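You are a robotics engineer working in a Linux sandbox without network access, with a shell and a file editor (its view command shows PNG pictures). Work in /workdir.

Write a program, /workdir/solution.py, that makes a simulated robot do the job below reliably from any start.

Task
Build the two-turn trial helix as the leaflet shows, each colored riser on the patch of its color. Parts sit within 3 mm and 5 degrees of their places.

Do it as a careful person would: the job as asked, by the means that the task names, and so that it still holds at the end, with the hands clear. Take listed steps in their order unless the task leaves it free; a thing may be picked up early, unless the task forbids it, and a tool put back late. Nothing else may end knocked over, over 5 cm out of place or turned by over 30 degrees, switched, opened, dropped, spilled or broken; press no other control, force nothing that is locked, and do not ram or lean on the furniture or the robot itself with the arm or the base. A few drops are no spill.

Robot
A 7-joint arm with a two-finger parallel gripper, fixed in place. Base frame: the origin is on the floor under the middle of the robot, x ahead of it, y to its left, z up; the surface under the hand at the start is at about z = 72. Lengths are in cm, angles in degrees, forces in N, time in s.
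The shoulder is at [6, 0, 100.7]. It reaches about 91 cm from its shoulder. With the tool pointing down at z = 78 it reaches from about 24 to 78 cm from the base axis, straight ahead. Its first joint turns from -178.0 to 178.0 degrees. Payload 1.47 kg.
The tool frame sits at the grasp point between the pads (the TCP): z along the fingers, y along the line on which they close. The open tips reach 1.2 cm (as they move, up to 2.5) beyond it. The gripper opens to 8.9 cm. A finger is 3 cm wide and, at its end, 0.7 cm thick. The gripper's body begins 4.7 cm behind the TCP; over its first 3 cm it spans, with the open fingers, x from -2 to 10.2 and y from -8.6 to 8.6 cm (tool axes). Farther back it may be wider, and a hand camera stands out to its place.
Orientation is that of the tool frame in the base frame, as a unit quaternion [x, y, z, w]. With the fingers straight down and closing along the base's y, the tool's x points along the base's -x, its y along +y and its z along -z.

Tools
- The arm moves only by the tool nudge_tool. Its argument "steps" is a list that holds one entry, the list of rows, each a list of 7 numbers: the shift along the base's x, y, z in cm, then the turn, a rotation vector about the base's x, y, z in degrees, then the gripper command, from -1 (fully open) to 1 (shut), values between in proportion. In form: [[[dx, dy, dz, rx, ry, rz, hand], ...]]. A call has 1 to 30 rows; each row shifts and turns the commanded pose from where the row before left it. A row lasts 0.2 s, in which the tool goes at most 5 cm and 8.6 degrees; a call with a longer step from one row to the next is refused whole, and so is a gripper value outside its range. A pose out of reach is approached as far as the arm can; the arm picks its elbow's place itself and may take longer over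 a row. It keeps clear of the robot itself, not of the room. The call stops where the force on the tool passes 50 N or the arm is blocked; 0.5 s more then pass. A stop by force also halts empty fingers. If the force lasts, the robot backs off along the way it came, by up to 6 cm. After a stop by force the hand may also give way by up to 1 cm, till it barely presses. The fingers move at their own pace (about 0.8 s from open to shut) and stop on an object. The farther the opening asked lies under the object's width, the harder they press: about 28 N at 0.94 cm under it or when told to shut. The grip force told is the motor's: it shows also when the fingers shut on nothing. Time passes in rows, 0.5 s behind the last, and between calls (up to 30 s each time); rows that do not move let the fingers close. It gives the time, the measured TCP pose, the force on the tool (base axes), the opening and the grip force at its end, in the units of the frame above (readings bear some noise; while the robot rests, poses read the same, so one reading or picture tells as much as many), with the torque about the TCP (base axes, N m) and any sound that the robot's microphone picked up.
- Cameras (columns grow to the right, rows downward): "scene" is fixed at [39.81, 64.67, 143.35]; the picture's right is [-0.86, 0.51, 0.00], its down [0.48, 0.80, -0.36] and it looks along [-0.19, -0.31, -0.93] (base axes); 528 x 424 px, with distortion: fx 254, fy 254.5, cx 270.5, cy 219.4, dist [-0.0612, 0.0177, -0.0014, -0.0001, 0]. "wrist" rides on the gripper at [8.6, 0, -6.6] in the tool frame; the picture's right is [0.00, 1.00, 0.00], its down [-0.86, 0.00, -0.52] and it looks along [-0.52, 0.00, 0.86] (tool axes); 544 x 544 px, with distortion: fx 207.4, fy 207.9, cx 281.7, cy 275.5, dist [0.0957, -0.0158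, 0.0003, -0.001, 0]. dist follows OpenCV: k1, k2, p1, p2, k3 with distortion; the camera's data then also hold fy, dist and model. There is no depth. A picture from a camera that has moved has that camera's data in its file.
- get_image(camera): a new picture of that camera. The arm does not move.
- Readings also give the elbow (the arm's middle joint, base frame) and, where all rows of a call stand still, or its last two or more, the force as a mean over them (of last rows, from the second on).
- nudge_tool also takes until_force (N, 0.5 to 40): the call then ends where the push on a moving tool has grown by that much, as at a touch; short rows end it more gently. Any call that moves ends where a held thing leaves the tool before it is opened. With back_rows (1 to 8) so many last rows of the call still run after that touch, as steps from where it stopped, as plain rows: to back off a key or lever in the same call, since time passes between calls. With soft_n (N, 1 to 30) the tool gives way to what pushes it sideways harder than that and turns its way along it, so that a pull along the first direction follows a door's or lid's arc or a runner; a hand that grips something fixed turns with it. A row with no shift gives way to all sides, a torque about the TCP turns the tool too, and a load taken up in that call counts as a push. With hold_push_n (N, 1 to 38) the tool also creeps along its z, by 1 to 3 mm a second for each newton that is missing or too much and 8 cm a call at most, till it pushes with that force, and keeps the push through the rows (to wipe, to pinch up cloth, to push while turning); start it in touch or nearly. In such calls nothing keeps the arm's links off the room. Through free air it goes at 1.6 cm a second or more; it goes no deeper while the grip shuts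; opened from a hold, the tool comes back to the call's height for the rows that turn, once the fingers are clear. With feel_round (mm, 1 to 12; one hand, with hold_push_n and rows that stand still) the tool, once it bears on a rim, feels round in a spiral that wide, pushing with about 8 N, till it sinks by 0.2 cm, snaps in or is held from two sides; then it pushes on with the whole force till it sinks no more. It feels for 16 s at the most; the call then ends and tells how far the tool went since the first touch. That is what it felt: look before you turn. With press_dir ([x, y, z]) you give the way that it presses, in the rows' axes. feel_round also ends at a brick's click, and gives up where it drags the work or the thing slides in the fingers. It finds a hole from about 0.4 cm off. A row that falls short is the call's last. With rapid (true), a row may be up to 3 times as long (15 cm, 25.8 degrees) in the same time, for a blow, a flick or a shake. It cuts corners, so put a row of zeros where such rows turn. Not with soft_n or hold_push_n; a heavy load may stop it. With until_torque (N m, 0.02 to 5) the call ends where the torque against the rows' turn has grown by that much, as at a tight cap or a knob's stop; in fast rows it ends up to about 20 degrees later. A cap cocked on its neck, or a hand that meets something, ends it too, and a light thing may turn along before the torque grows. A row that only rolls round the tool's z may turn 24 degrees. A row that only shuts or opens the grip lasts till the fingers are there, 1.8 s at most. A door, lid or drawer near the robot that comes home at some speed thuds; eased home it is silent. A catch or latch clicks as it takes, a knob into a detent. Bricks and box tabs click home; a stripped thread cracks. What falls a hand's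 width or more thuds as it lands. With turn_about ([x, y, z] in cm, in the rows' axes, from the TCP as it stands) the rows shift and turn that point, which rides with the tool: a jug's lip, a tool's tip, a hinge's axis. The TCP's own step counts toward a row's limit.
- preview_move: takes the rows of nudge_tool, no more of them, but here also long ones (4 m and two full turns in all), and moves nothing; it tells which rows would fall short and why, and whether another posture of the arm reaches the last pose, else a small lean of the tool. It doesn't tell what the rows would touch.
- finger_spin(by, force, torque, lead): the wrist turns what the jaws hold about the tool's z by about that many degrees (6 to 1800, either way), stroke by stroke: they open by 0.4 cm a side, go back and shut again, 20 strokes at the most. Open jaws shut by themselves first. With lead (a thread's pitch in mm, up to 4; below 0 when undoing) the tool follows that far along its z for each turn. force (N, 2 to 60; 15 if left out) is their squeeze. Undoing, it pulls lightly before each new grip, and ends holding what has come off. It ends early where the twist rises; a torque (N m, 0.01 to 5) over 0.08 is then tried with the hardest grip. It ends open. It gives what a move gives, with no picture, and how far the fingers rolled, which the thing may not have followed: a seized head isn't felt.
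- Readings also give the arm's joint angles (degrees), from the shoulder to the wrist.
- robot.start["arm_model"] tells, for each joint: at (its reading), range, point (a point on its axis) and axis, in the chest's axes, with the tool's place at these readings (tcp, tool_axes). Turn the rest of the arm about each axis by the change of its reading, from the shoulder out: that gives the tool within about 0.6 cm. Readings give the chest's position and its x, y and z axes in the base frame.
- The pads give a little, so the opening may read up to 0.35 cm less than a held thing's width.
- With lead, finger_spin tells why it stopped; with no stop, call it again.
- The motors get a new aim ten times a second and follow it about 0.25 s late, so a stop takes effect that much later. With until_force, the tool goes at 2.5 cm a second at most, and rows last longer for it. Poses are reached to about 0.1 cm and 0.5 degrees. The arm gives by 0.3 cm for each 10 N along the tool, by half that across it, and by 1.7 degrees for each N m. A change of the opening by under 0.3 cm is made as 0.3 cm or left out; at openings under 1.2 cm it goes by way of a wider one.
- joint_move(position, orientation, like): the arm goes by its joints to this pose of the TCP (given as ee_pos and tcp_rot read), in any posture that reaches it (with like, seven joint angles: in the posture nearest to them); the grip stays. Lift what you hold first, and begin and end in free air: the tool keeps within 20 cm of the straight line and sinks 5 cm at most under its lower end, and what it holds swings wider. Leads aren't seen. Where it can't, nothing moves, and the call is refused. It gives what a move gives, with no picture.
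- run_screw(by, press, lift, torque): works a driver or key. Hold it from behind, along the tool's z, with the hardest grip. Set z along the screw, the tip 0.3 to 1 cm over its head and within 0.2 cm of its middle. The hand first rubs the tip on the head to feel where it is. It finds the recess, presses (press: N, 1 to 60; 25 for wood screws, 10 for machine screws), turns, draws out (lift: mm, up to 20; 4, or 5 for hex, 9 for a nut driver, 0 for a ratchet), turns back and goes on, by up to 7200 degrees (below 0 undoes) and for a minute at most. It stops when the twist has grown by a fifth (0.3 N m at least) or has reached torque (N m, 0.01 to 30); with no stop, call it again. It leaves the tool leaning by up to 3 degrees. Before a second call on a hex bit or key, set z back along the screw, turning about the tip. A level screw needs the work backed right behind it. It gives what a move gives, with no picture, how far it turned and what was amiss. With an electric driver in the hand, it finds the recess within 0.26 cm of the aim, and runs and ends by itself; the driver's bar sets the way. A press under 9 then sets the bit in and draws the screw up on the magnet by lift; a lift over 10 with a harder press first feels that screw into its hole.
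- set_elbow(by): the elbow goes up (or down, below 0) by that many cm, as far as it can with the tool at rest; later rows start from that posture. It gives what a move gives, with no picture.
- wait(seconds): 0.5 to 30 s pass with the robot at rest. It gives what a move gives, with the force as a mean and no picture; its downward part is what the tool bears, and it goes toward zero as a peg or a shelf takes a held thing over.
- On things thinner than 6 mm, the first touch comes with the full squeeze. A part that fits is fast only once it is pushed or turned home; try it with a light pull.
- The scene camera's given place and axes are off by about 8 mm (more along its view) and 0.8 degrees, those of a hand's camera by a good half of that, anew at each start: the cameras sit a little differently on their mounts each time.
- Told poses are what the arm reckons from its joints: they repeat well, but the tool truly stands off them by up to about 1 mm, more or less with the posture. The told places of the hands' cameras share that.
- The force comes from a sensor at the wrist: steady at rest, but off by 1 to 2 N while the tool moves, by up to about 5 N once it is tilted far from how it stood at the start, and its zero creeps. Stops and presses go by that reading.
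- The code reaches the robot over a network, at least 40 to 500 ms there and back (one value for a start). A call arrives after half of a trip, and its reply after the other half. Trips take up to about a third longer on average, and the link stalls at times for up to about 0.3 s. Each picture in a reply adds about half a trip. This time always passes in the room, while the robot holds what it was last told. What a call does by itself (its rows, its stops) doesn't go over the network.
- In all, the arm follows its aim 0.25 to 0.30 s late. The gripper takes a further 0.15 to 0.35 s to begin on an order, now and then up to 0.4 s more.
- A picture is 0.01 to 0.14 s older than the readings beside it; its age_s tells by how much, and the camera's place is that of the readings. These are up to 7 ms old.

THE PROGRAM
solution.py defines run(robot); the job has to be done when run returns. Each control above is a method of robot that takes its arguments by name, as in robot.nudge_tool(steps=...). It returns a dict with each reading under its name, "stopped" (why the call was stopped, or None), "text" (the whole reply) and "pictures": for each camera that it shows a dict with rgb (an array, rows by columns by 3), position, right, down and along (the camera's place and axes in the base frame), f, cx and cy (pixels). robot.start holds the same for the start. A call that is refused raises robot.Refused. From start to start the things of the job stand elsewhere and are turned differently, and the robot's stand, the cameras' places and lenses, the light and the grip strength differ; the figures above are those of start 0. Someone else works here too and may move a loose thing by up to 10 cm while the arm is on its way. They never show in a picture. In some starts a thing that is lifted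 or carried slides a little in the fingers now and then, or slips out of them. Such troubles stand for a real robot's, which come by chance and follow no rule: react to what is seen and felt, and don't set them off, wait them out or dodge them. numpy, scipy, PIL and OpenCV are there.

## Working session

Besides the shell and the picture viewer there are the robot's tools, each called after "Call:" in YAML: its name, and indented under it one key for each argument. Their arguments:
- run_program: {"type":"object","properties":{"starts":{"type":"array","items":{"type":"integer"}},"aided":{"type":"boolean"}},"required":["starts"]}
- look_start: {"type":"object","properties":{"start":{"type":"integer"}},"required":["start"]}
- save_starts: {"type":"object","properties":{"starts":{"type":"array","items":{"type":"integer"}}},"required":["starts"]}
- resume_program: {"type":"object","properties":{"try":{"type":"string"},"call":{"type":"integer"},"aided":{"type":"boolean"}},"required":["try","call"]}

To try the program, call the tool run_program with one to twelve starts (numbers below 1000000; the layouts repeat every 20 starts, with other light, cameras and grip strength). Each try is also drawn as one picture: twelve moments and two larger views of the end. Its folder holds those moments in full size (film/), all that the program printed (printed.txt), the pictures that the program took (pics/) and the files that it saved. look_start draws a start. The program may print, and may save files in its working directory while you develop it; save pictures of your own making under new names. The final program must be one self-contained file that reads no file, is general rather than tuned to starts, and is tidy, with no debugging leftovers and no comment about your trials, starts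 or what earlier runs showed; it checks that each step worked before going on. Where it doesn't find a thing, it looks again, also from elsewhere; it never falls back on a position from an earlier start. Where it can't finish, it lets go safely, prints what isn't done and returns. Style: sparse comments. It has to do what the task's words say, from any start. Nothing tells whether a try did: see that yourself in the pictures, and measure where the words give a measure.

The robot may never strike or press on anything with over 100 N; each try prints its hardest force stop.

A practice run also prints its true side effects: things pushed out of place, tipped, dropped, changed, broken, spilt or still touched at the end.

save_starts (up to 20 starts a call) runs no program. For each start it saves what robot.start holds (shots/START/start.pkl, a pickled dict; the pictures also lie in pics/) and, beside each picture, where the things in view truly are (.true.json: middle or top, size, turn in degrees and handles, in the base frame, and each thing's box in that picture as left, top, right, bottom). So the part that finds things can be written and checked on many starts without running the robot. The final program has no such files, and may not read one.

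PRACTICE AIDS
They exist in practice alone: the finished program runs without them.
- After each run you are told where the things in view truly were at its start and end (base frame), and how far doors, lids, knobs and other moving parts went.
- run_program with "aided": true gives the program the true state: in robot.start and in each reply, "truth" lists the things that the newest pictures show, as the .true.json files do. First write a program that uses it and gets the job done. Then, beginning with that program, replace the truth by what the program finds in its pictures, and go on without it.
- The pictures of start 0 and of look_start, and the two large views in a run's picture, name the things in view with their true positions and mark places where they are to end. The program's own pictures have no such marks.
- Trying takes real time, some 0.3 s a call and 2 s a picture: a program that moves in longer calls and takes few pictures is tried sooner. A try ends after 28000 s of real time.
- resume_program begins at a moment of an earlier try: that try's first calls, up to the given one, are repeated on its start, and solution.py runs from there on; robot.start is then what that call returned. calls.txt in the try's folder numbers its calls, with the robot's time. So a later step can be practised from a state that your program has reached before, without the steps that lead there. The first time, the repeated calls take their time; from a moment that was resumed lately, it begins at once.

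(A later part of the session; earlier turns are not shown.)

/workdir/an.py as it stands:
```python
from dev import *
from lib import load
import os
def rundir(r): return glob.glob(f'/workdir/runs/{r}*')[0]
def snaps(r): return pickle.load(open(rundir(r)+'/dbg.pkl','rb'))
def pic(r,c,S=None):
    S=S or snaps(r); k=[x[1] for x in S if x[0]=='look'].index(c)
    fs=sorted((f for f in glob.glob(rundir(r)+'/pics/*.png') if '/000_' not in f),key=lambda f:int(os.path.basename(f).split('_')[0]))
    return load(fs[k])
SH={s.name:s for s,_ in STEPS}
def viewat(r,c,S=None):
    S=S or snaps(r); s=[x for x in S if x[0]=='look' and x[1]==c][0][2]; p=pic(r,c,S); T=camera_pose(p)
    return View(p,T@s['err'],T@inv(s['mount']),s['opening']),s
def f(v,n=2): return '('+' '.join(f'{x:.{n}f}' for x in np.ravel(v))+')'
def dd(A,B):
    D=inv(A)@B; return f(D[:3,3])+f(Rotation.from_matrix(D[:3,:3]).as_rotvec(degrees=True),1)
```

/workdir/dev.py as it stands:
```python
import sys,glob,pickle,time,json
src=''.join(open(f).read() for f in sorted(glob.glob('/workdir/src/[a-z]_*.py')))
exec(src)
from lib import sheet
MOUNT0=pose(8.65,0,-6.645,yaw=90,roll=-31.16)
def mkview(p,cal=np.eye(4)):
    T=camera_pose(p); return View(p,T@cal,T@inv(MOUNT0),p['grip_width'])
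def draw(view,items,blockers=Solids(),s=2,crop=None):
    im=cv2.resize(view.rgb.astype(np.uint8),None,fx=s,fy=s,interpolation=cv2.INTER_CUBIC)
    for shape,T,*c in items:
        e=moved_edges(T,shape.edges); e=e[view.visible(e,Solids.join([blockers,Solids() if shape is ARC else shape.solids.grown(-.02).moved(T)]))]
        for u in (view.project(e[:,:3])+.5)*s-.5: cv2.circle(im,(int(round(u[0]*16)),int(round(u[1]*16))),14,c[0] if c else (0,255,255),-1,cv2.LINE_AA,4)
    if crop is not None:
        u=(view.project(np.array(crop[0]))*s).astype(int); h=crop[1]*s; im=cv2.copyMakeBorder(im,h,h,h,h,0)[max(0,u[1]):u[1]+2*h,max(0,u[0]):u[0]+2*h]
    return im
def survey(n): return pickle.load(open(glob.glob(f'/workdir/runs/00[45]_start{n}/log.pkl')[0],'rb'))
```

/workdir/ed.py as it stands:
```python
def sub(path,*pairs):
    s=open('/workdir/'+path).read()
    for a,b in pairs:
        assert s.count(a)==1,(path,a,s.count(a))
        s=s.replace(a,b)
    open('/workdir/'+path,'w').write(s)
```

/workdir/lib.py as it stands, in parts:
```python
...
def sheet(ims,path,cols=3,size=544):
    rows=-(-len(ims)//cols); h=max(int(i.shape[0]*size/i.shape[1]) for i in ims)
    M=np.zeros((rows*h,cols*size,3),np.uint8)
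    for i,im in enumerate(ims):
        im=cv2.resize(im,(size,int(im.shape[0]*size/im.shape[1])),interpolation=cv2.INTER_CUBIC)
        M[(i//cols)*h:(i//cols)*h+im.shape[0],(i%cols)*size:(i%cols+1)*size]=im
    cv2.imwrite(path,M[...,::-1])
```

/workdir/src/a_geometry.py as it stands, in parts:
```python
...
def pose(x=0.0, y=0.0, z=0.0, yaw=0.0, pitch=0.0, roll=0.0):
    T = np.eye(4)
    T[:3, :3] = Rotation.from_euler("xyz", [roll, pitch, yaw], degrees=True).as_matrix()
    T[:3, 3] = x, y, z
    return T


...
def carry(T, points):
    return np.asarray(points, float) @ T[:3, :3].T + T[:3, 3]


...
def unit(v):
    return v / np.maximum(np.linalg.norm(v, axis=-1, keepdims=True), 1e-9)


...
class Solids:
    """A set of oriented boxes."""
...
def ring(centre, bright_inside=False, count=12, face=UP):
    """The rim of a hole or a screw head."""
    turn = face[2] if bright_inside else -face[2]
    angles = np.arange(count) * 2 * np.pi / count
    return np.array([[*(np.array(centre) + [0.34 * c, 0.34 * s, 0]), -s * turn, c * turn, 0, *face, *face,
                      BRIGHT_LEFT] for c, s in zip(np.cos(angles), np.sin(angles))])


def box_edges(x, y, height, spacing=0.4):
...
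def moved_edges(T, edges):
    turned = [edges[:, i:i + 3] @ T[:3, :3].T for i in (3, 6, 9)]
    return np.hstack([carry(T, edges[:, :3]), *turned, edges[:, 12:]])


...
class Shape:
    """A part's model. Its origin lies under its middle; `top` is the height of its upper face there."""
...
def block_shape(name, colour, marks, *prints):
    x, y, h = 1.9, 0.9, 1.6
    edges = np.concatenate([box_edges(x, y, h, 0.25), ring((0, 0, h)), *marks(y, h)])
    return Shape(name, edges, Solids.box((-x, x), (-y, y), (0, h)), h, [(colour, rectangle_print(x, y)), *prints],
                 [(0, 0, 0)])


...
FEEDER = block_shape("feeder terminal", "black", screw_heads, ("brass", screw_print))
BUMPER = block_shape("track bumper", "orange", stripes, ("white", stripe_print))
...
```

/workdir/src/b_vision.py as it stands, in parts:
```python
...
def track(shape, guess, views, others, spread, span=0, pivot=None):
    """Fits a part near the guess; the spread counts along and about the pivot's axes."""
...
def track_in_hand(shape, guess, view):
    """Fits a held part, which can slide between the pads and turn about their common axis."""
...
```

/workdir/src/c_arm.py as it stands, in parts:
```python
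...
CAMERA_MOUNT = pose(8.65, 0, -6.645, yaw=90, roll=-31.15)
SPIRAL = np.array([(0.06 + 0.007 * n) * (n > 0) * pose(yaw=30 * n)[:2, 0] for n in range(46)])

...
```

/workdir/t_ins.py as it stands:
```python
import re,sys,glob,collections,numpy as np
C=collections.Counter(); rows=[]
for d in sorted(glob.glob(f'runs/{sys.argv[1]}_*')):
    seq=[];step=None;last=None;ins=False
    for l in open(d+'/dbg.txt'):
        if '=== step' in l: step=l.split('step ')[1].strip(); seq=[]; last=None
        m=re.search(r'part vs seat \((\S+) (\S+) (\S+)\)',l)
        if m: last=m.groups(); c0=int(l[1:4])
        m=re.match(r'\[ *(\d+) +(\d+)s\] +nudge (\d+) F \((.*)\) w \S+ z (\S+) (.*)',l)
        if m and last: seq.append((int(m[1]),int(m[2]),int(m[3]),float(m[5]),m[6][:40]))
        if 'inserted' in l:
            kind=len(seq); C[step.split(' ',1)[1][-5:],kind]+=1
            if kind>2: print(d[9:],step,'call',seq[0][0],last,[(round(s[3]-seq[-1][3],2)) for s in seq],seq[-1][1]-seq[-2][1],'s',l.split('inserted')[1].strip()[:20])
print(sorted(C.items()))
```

```bash
cd /workdir; cp -r src src_v4; cp solution.py sol_021.py; python3 t_ins.py 021 | cut -c1-200; for r in runs/021*; do grep -H '!!!\|gone' $r/dbg.txt | cut -c6-150; done; cat > t_f.py <<'E'
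from an import *
for d in sorted(glob.glob(f'runs/{sys.argv[1]}_*')):
    S=snaps(d[5:]); F=sorted([(np.linalg.norm(x[3]['ft_force']),x[1]) for x in S if x[0]!='look'])[::-1][:3]
    snd=[(x[1],v) for x in S if x[0]!='look' for k,v in x[3].items() if ('sound' in k or 'hear' in k) and v]
    L=[l for l in open(d+'/dbg.txt') if 'confirm' in l]
    import re
    C=np.array([[float(v) for v in re.findall(r'-?\d+\.\d+',l.split('confirm')[1])] for l in L])
    print(d[9:],[(round(a),b) for a,b in F],snd,'confirm max',f(np.abs(C[:,:6]).max(0)),'min score',C[:,6].min())
E
python3 t_f.py 021; cat torture.py
```

```text
start46 2 green riser call 128 ('-0.02', '0.03', '1.26') [0.67, 0.62, 0.3, 0.0] 2 s (0.08 -0.03 -0.09)(0
start46 3 blue riser call 156 ('-0.04', '-0.01', '1.28') [0.82, 0.74, 0.72, 0.51, 0.0] 2 s (-0.06 0.04 -0.03)(-
start48 0 red riser call 71 ('-0.04', '0.05', '1.24') [0.45, 0.4, 0.0] 1 s (0.05 0.07 0.12)(0.1
start48 3 blue riser call 144 ('-0.01', '-0.02', '1.29') [0.48, 0.47, 0.46, 0.47, 0.0] 1 s (0.07 -0.01 0.21)(-0
start54 7 feeder terminal call 264 ('-0.00', '-0.03', '1.89') [1.21, 1.18, 1.16, 1.15, 0.65, 0.0] 2 s (0.07 0.00 -0.03)(0.
start55 3 blue riser call 149 ('-0.08', '-0.01', '1.30') [0.79, 0.79, 0.78, 0.78, 0.8, 0.81, 0.82, 0.82, 0.39, 0.0] 2 s (-0.10 0.07 -0.11)(0
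start57 2 green riser call 118 ('-0.03', '0.02', '1.26') [0.67, 0.7, 0.68, 0.67, 0.0] 2 s (-0.06 -0.01 -0.08)(
start57 3 blue riser call 147 ('0.03', '-0.01', '1.25') [0.62, 0.6, 0.6, 0.6, 0.57, 0.57, 0.57, 0.59, 0.57, 0.0] 1 s (-0.11 -0.02 0.13)(0
start57 7 feeder terminal call 261 ('-0.01', '0.04', '1.87') [1.4, 1.4, 1.38, 1.39, 1.39, 1.38, 1.39, 1.4, 1.39, 1.36, 1.39, 1.41, 1.39, 1.39, 1.38, 1.39, 1.03, 0.0] 2 s (-0.07 0.42 -0.28)(-
start57 9 roadbed arc call 331 ('0.04', '-0.01', '1.85') [1.36, 1.35, 1.33, 0.85, 0.0] 1 s (0.09 0.07 -0.08)(-0
start61 1 yellow riser call 91 ('0.02', '-0.08', '1.31') [0.71, 0.69, 0.35, 0.0] 2 s (-0.03 0.02 -0.02)(-
start61 2 green riser call 119 ('-0.01', '0.06', '1.27') [0.69, 0.7, 0.69, 0.61, 0.0] 1 s (0.04 0.03 -0.06)(0.
start61 3 blue riser call 148 ('-0.06', '0.08', '1.26') [0.69, 0.69, 0.68, 0.67, 0.0] 1 s (-0.05 0.02 -0.09)(0
start61 7 feeder terminal call 252 ('0.02', '-0.03', '1.76') [1.21, 1.23, 0.6, 0.0] 2 s (0.03 0.06 -0.12)(0.
start64 7 feeder terminal call 257 ('-0.03', '-0.08', '1.85') [1.25, 1.25, 1.23, 1.24, 1.25, 1.24, 1.24, 1.23, 1.23, 1.23, 1.23, 1.24, 1.01, 0.0] 1 s (0.01 0.37 -0.09)(0.
start64 18 track bumper call 564 ('0.03', '0.01', '1.83') [1.04, 1.03, 1.02, 0.82, 0.0] 1 s (0.04 -0.03 0.23)(-0
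start67 2 green riser call 116 ('-0.03', '0.01', '1.24') [0.68, 0.71, 0.7, 0.69, 0.68, 0.0] 2 s (0.07 0.01 -0.05)(-0
start67 7 feeder terminal call 254 ('0.03', '0.01', '1.83') [1.13, 1.15, 1.15, 1.15, 1.15, 1.13, 1.13, 1.1, 1.13, 0.78, 0.26, 0.0] 1 s (0.07 0.03 0.12)(-0.
start79 0 red riser call 70 ('-0.00', '-0.07', '1.21') [0.63, 0.63, 0.61, 0.0] 1 s (-0.08 0.03 -0.02)(0
start79 2 green riser call 123 ('-0.07', '0.01', '1.21') [0.68, 0.68, 0.67, 0.68, 0.4, 0.0] 2 s (-0.05 -0.05 -0.10)(
start79 7 feeder terminal call 265 ('-0.09', '0.01', '1.83') [1.05, 1.05, 1.02, 0.76, 0.0] 2 s (-0.03 -0.08 0.12)(-
start80 7 feeder terminal call 260 ('-0.09', '-0.05', '1.88') [1.04, 1.04, 1.03, 1.04, 1.04, 1.03, 1.05, 1.06, 1.06, 1.05, 1.06, 1.07, 0.8, 0.0] 2 s (-0.05 0.31 0.15)(-0
[(('d arc', 0), 84), (('d arc', 1), 10), (('d arc', 2), 1), (('d arc', 5), 1), (('minal', 0), 2), (('minal', 1), 3), (('minal', 4), 1), (('minal', 5), 1), (('minal', 6), 1), (('minal', 12), 1), (('min
021_start46/dbg.txt:[395   632s] !!! inspect the arch riser is no longer in its place
021_start65/dbg.txt:[333   485s] !!! insert the part has slipped out of the fingers
start46 [(7, 131), (6, 158), (4, 440)] [] confirm max (0.08 0.06 0.03 0.30 0.20 0.40) min score 0.79
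start48 [(5, 147), (4, 146), (4, 73)] [] confirm max (0.09 0.10 0.14 0.40 0.20 0.60) min score 0.63
start54 [(5, 98), (5, 266), (5, 200)] [] confirm max (0.07 0.06 0.03 0.30 0.20 0.40) min score 0.78
start55 [(6, 154), (6, 158), (5, 151)] [] confirm max (0.06 0.08 0.05 0.20 0.30 0.50) min score 0.8
start57 [(7, 120), (7, 122), (7, 270)] [] confirm max (0.11 0.09 0.13 0.60 0.30 0.60) min score 0.6
start58 [(5, 127), (4, 100), (4, 153)] [] confirm max (0.08 0.08 0.04 0.20 0.20 0.40) min score 0.76
start61 [(9, 94), (8, 121), (6, 150)] [] confirm max (0.10 0.07 0.04 0.20 0.30 0.30) min score 0.77
start64 [(7, 262), (6, 260), (6, 261)] [] confirm max (0.11 0.10 0.11 0.50 0.30 0.40) min score 0.71
start65 [(4, 431), (3, 148), (3, 594)] [] confirm max (0.10 0.07 0.04 0.20 0.30 0.50) min score 0.78
start67 [(6, 121), (6, 256), (6, 118)] [] confirm max (0.05 0.09 0.04 0.30 0.30 0.30) min score 0.84
start79 [(7, 267), (6, 125), (5, 72)] [] confirm max (0.09 0.12 0.06 0.20 0.20 1.60) min score 0.83
start80 [(6, 264), (6, 269), (6, 265)] [] confirm max (0.13 0.12 0.09 0.40 0.20 0.60) min score 0.67

_DROPS={}
def _nudge(r,k):
    b=_ST['b']; rows=k['steps'][0]
    if b.held and b.arm.gripped and len(k)==1:
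        n=min(b.bench.open_steps()); rng=np.random.default_rng(int(abs(b.bench.table[0,3])*1000)*100+n+SEED)
        name=b.held.shape.name; p={'ro':PA,'ar':.7,'fe':.8,'tr':.8}.get(name[:2],.45); go=rng.random()<p; after=rng.uniform(2,22)
        if go and _DROPS.get(n,0)>=0:
            for i,row in enumerate(rows):
                _DROPS[n]=_DROPS.get(n,0)+np.linalg.norm(row[:3])
                if _DROPS[n]>after:
                    _DROPS[n]=-1; h=row[6]; o=max(-1,1-2*(b.width+1.5)/FULL_OPENING)
                    tail=[x[:6]+[o] for x in rows[i:i+3]]
                    r.nudge_tool(steps=[(rows[:i]+tail+[[0]*6+[o]]*2)[:30]]); _ST['calls']+=2
                    _log('DROP',n,name)
                    r.nudge_tool(steps=[[[0,0,2.5,0,0,0,o]]*(1 if after>5 else 2)])
                    return r.nudge_tool(steps=[[[0]*6+[h]]*2])
    return r.nudge_tool(**k)
SEED=0; PA=.35
```

```bash
cd /workdir && for s in 57 64 80; do awk '/=== step 7/,/=== step 8/' runs/021_start$s/dbg.txt | grep -v "nudge 3\|align\|nudge 5" | cut -c1-150; done
```

```text
[243   374s] === step 7 feeder terminal
[249   385s]   inspect 0.81 (0.00 -0.04 -0.04)(-1.9 -1.1 -0.5) lean 2.0 at (-17.6 24.4 0.5)
[249   385s]   hold feeder 3.9 (-0.0 -0.4 1.1) leans 10 8 w 3.8 
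[254   395s]   picked w 3.81
[257   399s]   in hand 0.79/84 (0.01 0.19 -0.10)(-2.0 0.1 -0.1)
[257   399s]   seat vs nominal (-0.03 -0.01 0.00)(0.0 0.0 0.0) | part vs seat (-0.00 0.12 3.78)(-1.9 0.0 -0.1)
[259   401s]   in hand 0.75/84 (-0.00 -0.01 -0.00)(-0.1 0.0 0.0)
[259   401s]   seat vs nominal (-0.04 -0.01 0.00)(0.0 0.0 0.0) | part vs seat (-0.01 0.04 1.87)(-0.1 0.1 -0.2)
[261   405s]    nudge 20 F (-0.1 0.2 0.5) w 3.81 z 79.07 stopped in row 9: touch 
[262   406s]    nudge 14 F (-0.5 0.2 0.8) w 3.81 z 79.07 stopped in row 4: touch 
[279   427s]   in hand 0.59/84 (-0.00 0.01 0.01)(0.0 0.0 -0.0)
[279   427s]   inserted (-0.07 0.42 -0.28)(-0.0 0.1 0.3)
[283   432s]   confirm (-0.06 0.03 -0.08)(-0.0 -0.1 0.4) 0.73/92
[283   432s] === step 8 arch riser
[233   351s] === step 7 feeder terminal
[242   364s]   inspect 0.81 (-0.00 -0.00 0.02)(-0.9 -0.0 0.2) lean 1.0 at (-13.9 44.5 -0.0)
[242   364s]   hold feeder 2.5 (-0.0 -1.3 0.5) leans 1 0 w 3.8 
[247   373s]   picked w 3.8
[253   381s]   in hand 0.78/83 (0.04 0.16 -0.21)(-1.0 -0.0 -0.1)
[253   381s]   seat vs nominal (-0.02 -0.01 0.00)(0.0 0.0 0.0) | part vs seat (0.08 0.22 3.63)(-1.1 -0.0 -0.4)
[255   382s]   in hand 0.77/83 (0.01 -0.00 -0.00)(-0.1 0.0 -0.0)
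[255   382s]   seat vs nominal (-0.02 -0.00 0.00)(0.0 0.0 0.0) | part vs seat (-0.03 -0.08 1.85)(-0.1 0.2 0.1)
[257   386s]    nudge 20 F (0.0 -0.1 0.6) w 3.8 z 78.65 stopped in row 10: touch 
[258   388s]    nudge 14 F (0.2 0.1 1.0) w 3.8 z 78.65 stopped in row 5: touch 
[271   403s]   in hand 0.68/83 (0.00 0.01 0.01)(0.0 0.0 -0.0)
[271   403s]   inserted (0.01 0.37 -0.09)(0.0 -0.2 -0.0)
[275   409s]   confirm (-0.03 0.10 -0.11)(0.1 0.0 -0.0) 0.72/107
[275   409s] === step 8 arch riser
[238   399s] === step 7 feeder terminal
[246   414s]   inspect 0.80 (-0.02 -0.07 0.06)(-1.2 -0.4 -0.7) lean 19.5 at (-13.0 43.2 0.3)
[246   414s]   hold feeder 2.6 (-0.0 -0.3 0.8) leans 4 16 w 3.8 
[251   424s]   picked w 3.8
[256   434s]   in hand 0.79/82 (-0.01 0.25 -0.13)(-1.2 0.1 -0.1)
[256   434s]   seat vs nominal (-0.04 -0.02 0.00)(0.0 0.0 0.0) | part vs seat (0.04 0.37 3.68)(-1.3 0.2 -0.1)
[258   436s]   in hand 0.75/82 (-0.00 -0.00 -0.00)(-0.0 0.1 -0.1)
[258   436s]   seat vs nominal (-0.03 -0.01 0.00)(0.0 0.0 0.0) | part vs seat (-0.09 -0.05 1.88)(-0.1 -0.1 -0.2)
[260   440s]    nudge 20 F (-0.6 0.1 1.5) w 3.8 z 78.85 stopped in row 9: touch 
[261   442s]    nudge 14 F (-0.6 0.6 1.5) w 3.8 z 78.85 stopped in row 4: touch 
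[274   459s]   in hand 0.78/82 (-0.00 -0.01 -0.01)(-0.1 0.1 -0.0)
[274   459s]   inserted (-0.05 0.31 0.15)(-0.2 0.2 0.1)
[278   465s]   confirm (-0.01 0.03 -0.09)(0.0 -0.2 0.6) 0.77/98
[278   465s] === step 8 arch riser
```

```bash
cd /workdir && cat > t_a.py <<'E'
from an import *
ims=[]
for r,c in (('021_start57',257),('021_start64',253),('021_start80',256)):
    v,s=viewat(r,c); g=v.tool@s['in_hand']; fo=track_in_hand(FEEDER,g,v)
    st=track(FEEDER,g,[v],Solids(),(0.025,0.1,0.025,1,.5,1),0,v.tool)
    print(r,'%.2f %.2f'%(st.score,fo.score),dd(g,st.at),dd(g,fo.at))
    v2=v; crop=(carry(g,(0,0,.8)),55)
    v.rgb=255*(v.rgb/255)**.6
    ims+= [draw(v,[],s=5,crop=crop),draw(v,[(FEEDER,st.at)],s=5,crop=crop),draw(v,[(FEEDER,fo.at)],s=5,crop=crop)]
sheet(ims,'v/a.png',3,550)
E
python3 t_a.py
```

```text
021_start57 0.47 0.79 (0.01 0.02 0.01)(0.2 0.1 -0.1) (0.01 0.19 -0.10)(-2.0 0.1 -0.1)
021_start64 0.59 0.78 (0.04 -0.01 -0.01)(-0.1 0.0 -0.2) (0.04 0.16 -0.21)(-1.0 -0.0 -0.1)
021_start80 0.55 0.79 (-0.00 0.01 0.01)(0.0 0.0 -0.0) (-0.01 0.25 -0.13)(-1.2 0.1 -0.1)
```

View /workdir/v/a.png

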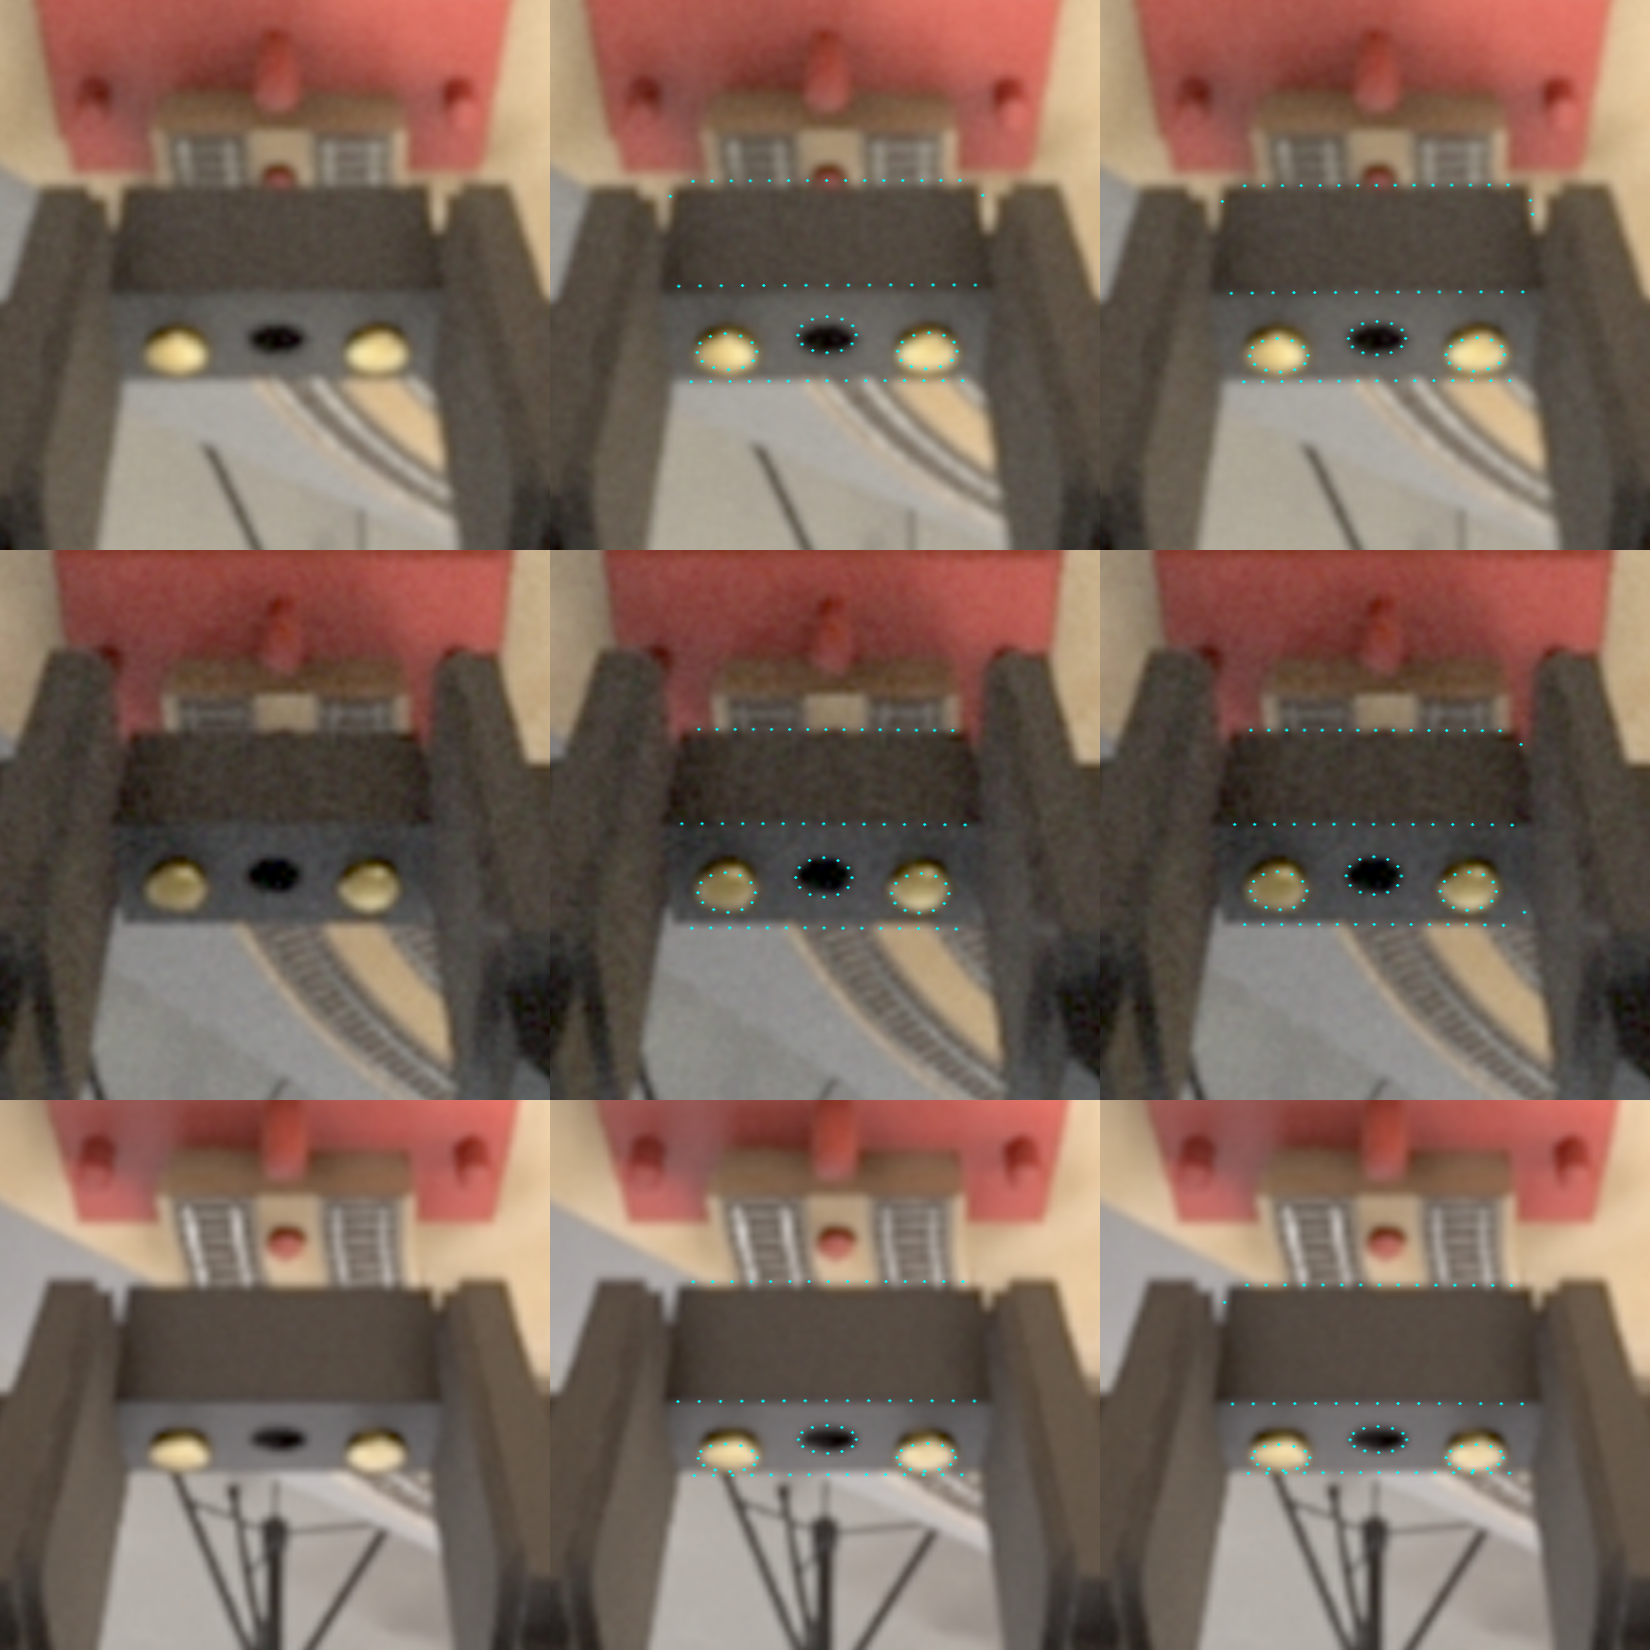

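```bash
cd /workdir && cat > t_a.py <<'E'
from an import *
import re
def variant(base,s,sx=0):
    x,y,h=1.9,.9,1.6
    marks=screw_heads if base is FEEDER else stripes
    e=np.concatenate([moved_edges(pose(z=s),box_edges(x-sx,y-s,h-2*s,.25)),ring((0,0,h)),*marks(y,h)])
    return Shape(base.name,e,base.solids,h,base.prints,[(0,0,0)])
data={FEEDER:[],BUMPER:[]}
for d in sorted(glob.glob('runs/019*')+glob.glob('runs/021*')+glob.glob('runs/016*')):
    r=d[5:]; S=snaps(r); prev=None
    for x in S:
        if x[0]!='look': continue
        held=[n for n,at,st,h in x[2]['parts'] if h]; held=held[0] if held else None
        if held and held!=prev and SH[held] in data:
            v,s=viewat(r,x[1],S); data[SH[held]].append((r,v,v.tool@s['in_hand']))
        prev=held
for base in data:
  for s in (0,.015,.03,.045):
    sh=variant(base,s); out=[];sc=[]
    for r,v,g in data[base]:
        fo=track_in_hand(sh,g,v); c=carry(g,(0,0,.8)); out.append((carry(fo.at,(0,0,.8))-c)@unit(c-v.camera[:3,3])); sc.append(fo.score)
    out=np.array(out); print(base.name,s,len(out),'median %.3f  q10 %.2f q90 %.2f  n>|.12| %d score %.2f'%(np.median(out),*np.percentile(out,[10,90]),(np.abs(out)>.12).sum(),np.mean(sc)),flush=True)
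E
export OMP_NUM_THREADS=1 OPENBLAS_NUM_THREADS=1; python3 t_a.py
```

```text
feeder terminal 0 36 median 0.148  q10 0.00 q90 0.27  n>|.12| 23 score 0.80
feeder terminal 0.015 36 median 0.004  q10 -0.06 q90 0.14  n>|.12| 6 score 0.77
feeder terminal 0.03 36 median -0.002  q10 -0.15 q90 0.03  n>|.12| 7 score 0.70
feeder terminal 0.045 36 median -0.001  q10 -0.32 q90 0.20  n>|.12| 16 score 0.67
track bumper 0 37 median 0.002  q10 -0.00 q90 0.06  n>|.12| 2 score 0.81
track bumper 0.015 37 median -0.004  q10 -0.02 q90 0.01  n>|.12| 1 score 0.81
track bumper 0.03 37 median -0.004  q10 -0.02 q90 0.00  n>|.12| 2 score 0.75
track bumper 0.045 37 median -0.004  q10 -0.06 q90 0.03  n>|.12| 1 score 0.72
```

```bash
cd /workdir && python3 - <<'E'
from ed import sub
sub('src/a_geometry.py',
("""    x, y, h = 1.9, 0.9, 1.6
    edges = np.concatenate([box_edges(x, y, h, 0.25), ring((0, 0, h)), *marks(y, h)])
""","""    x, y, h, glare = 1.9, 0.9, 1.6, 0.016
    outline = moved_edges(pose(z=glare), box_edges(x, y - glare, h - 2 * glare, 0.25))
    edges = np.concatenate([outline, ring((0, 0, h)), *marks(y, h)])
"""))
sub('src/c_arm.py',("for n in range(46)])","for n in range(55)])"))
sub('torture.py',("p={'ro':PA,'ar':.7,'fe':.8,'tr':.8}.get(name[:2],.45); go=rng.random()<p; after=rng.uniform(2,22)","p={'ro':.18,'ar':.22,'fe':.4,'tr':.4}.get(name[:2],.12); go=rng.random()<p; after=rng.uniform(2,40)"),("SEED=0; PA=.35","SEED=1"))
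E
./mk.sh torture.py
```

```text
1949 solution.py
```

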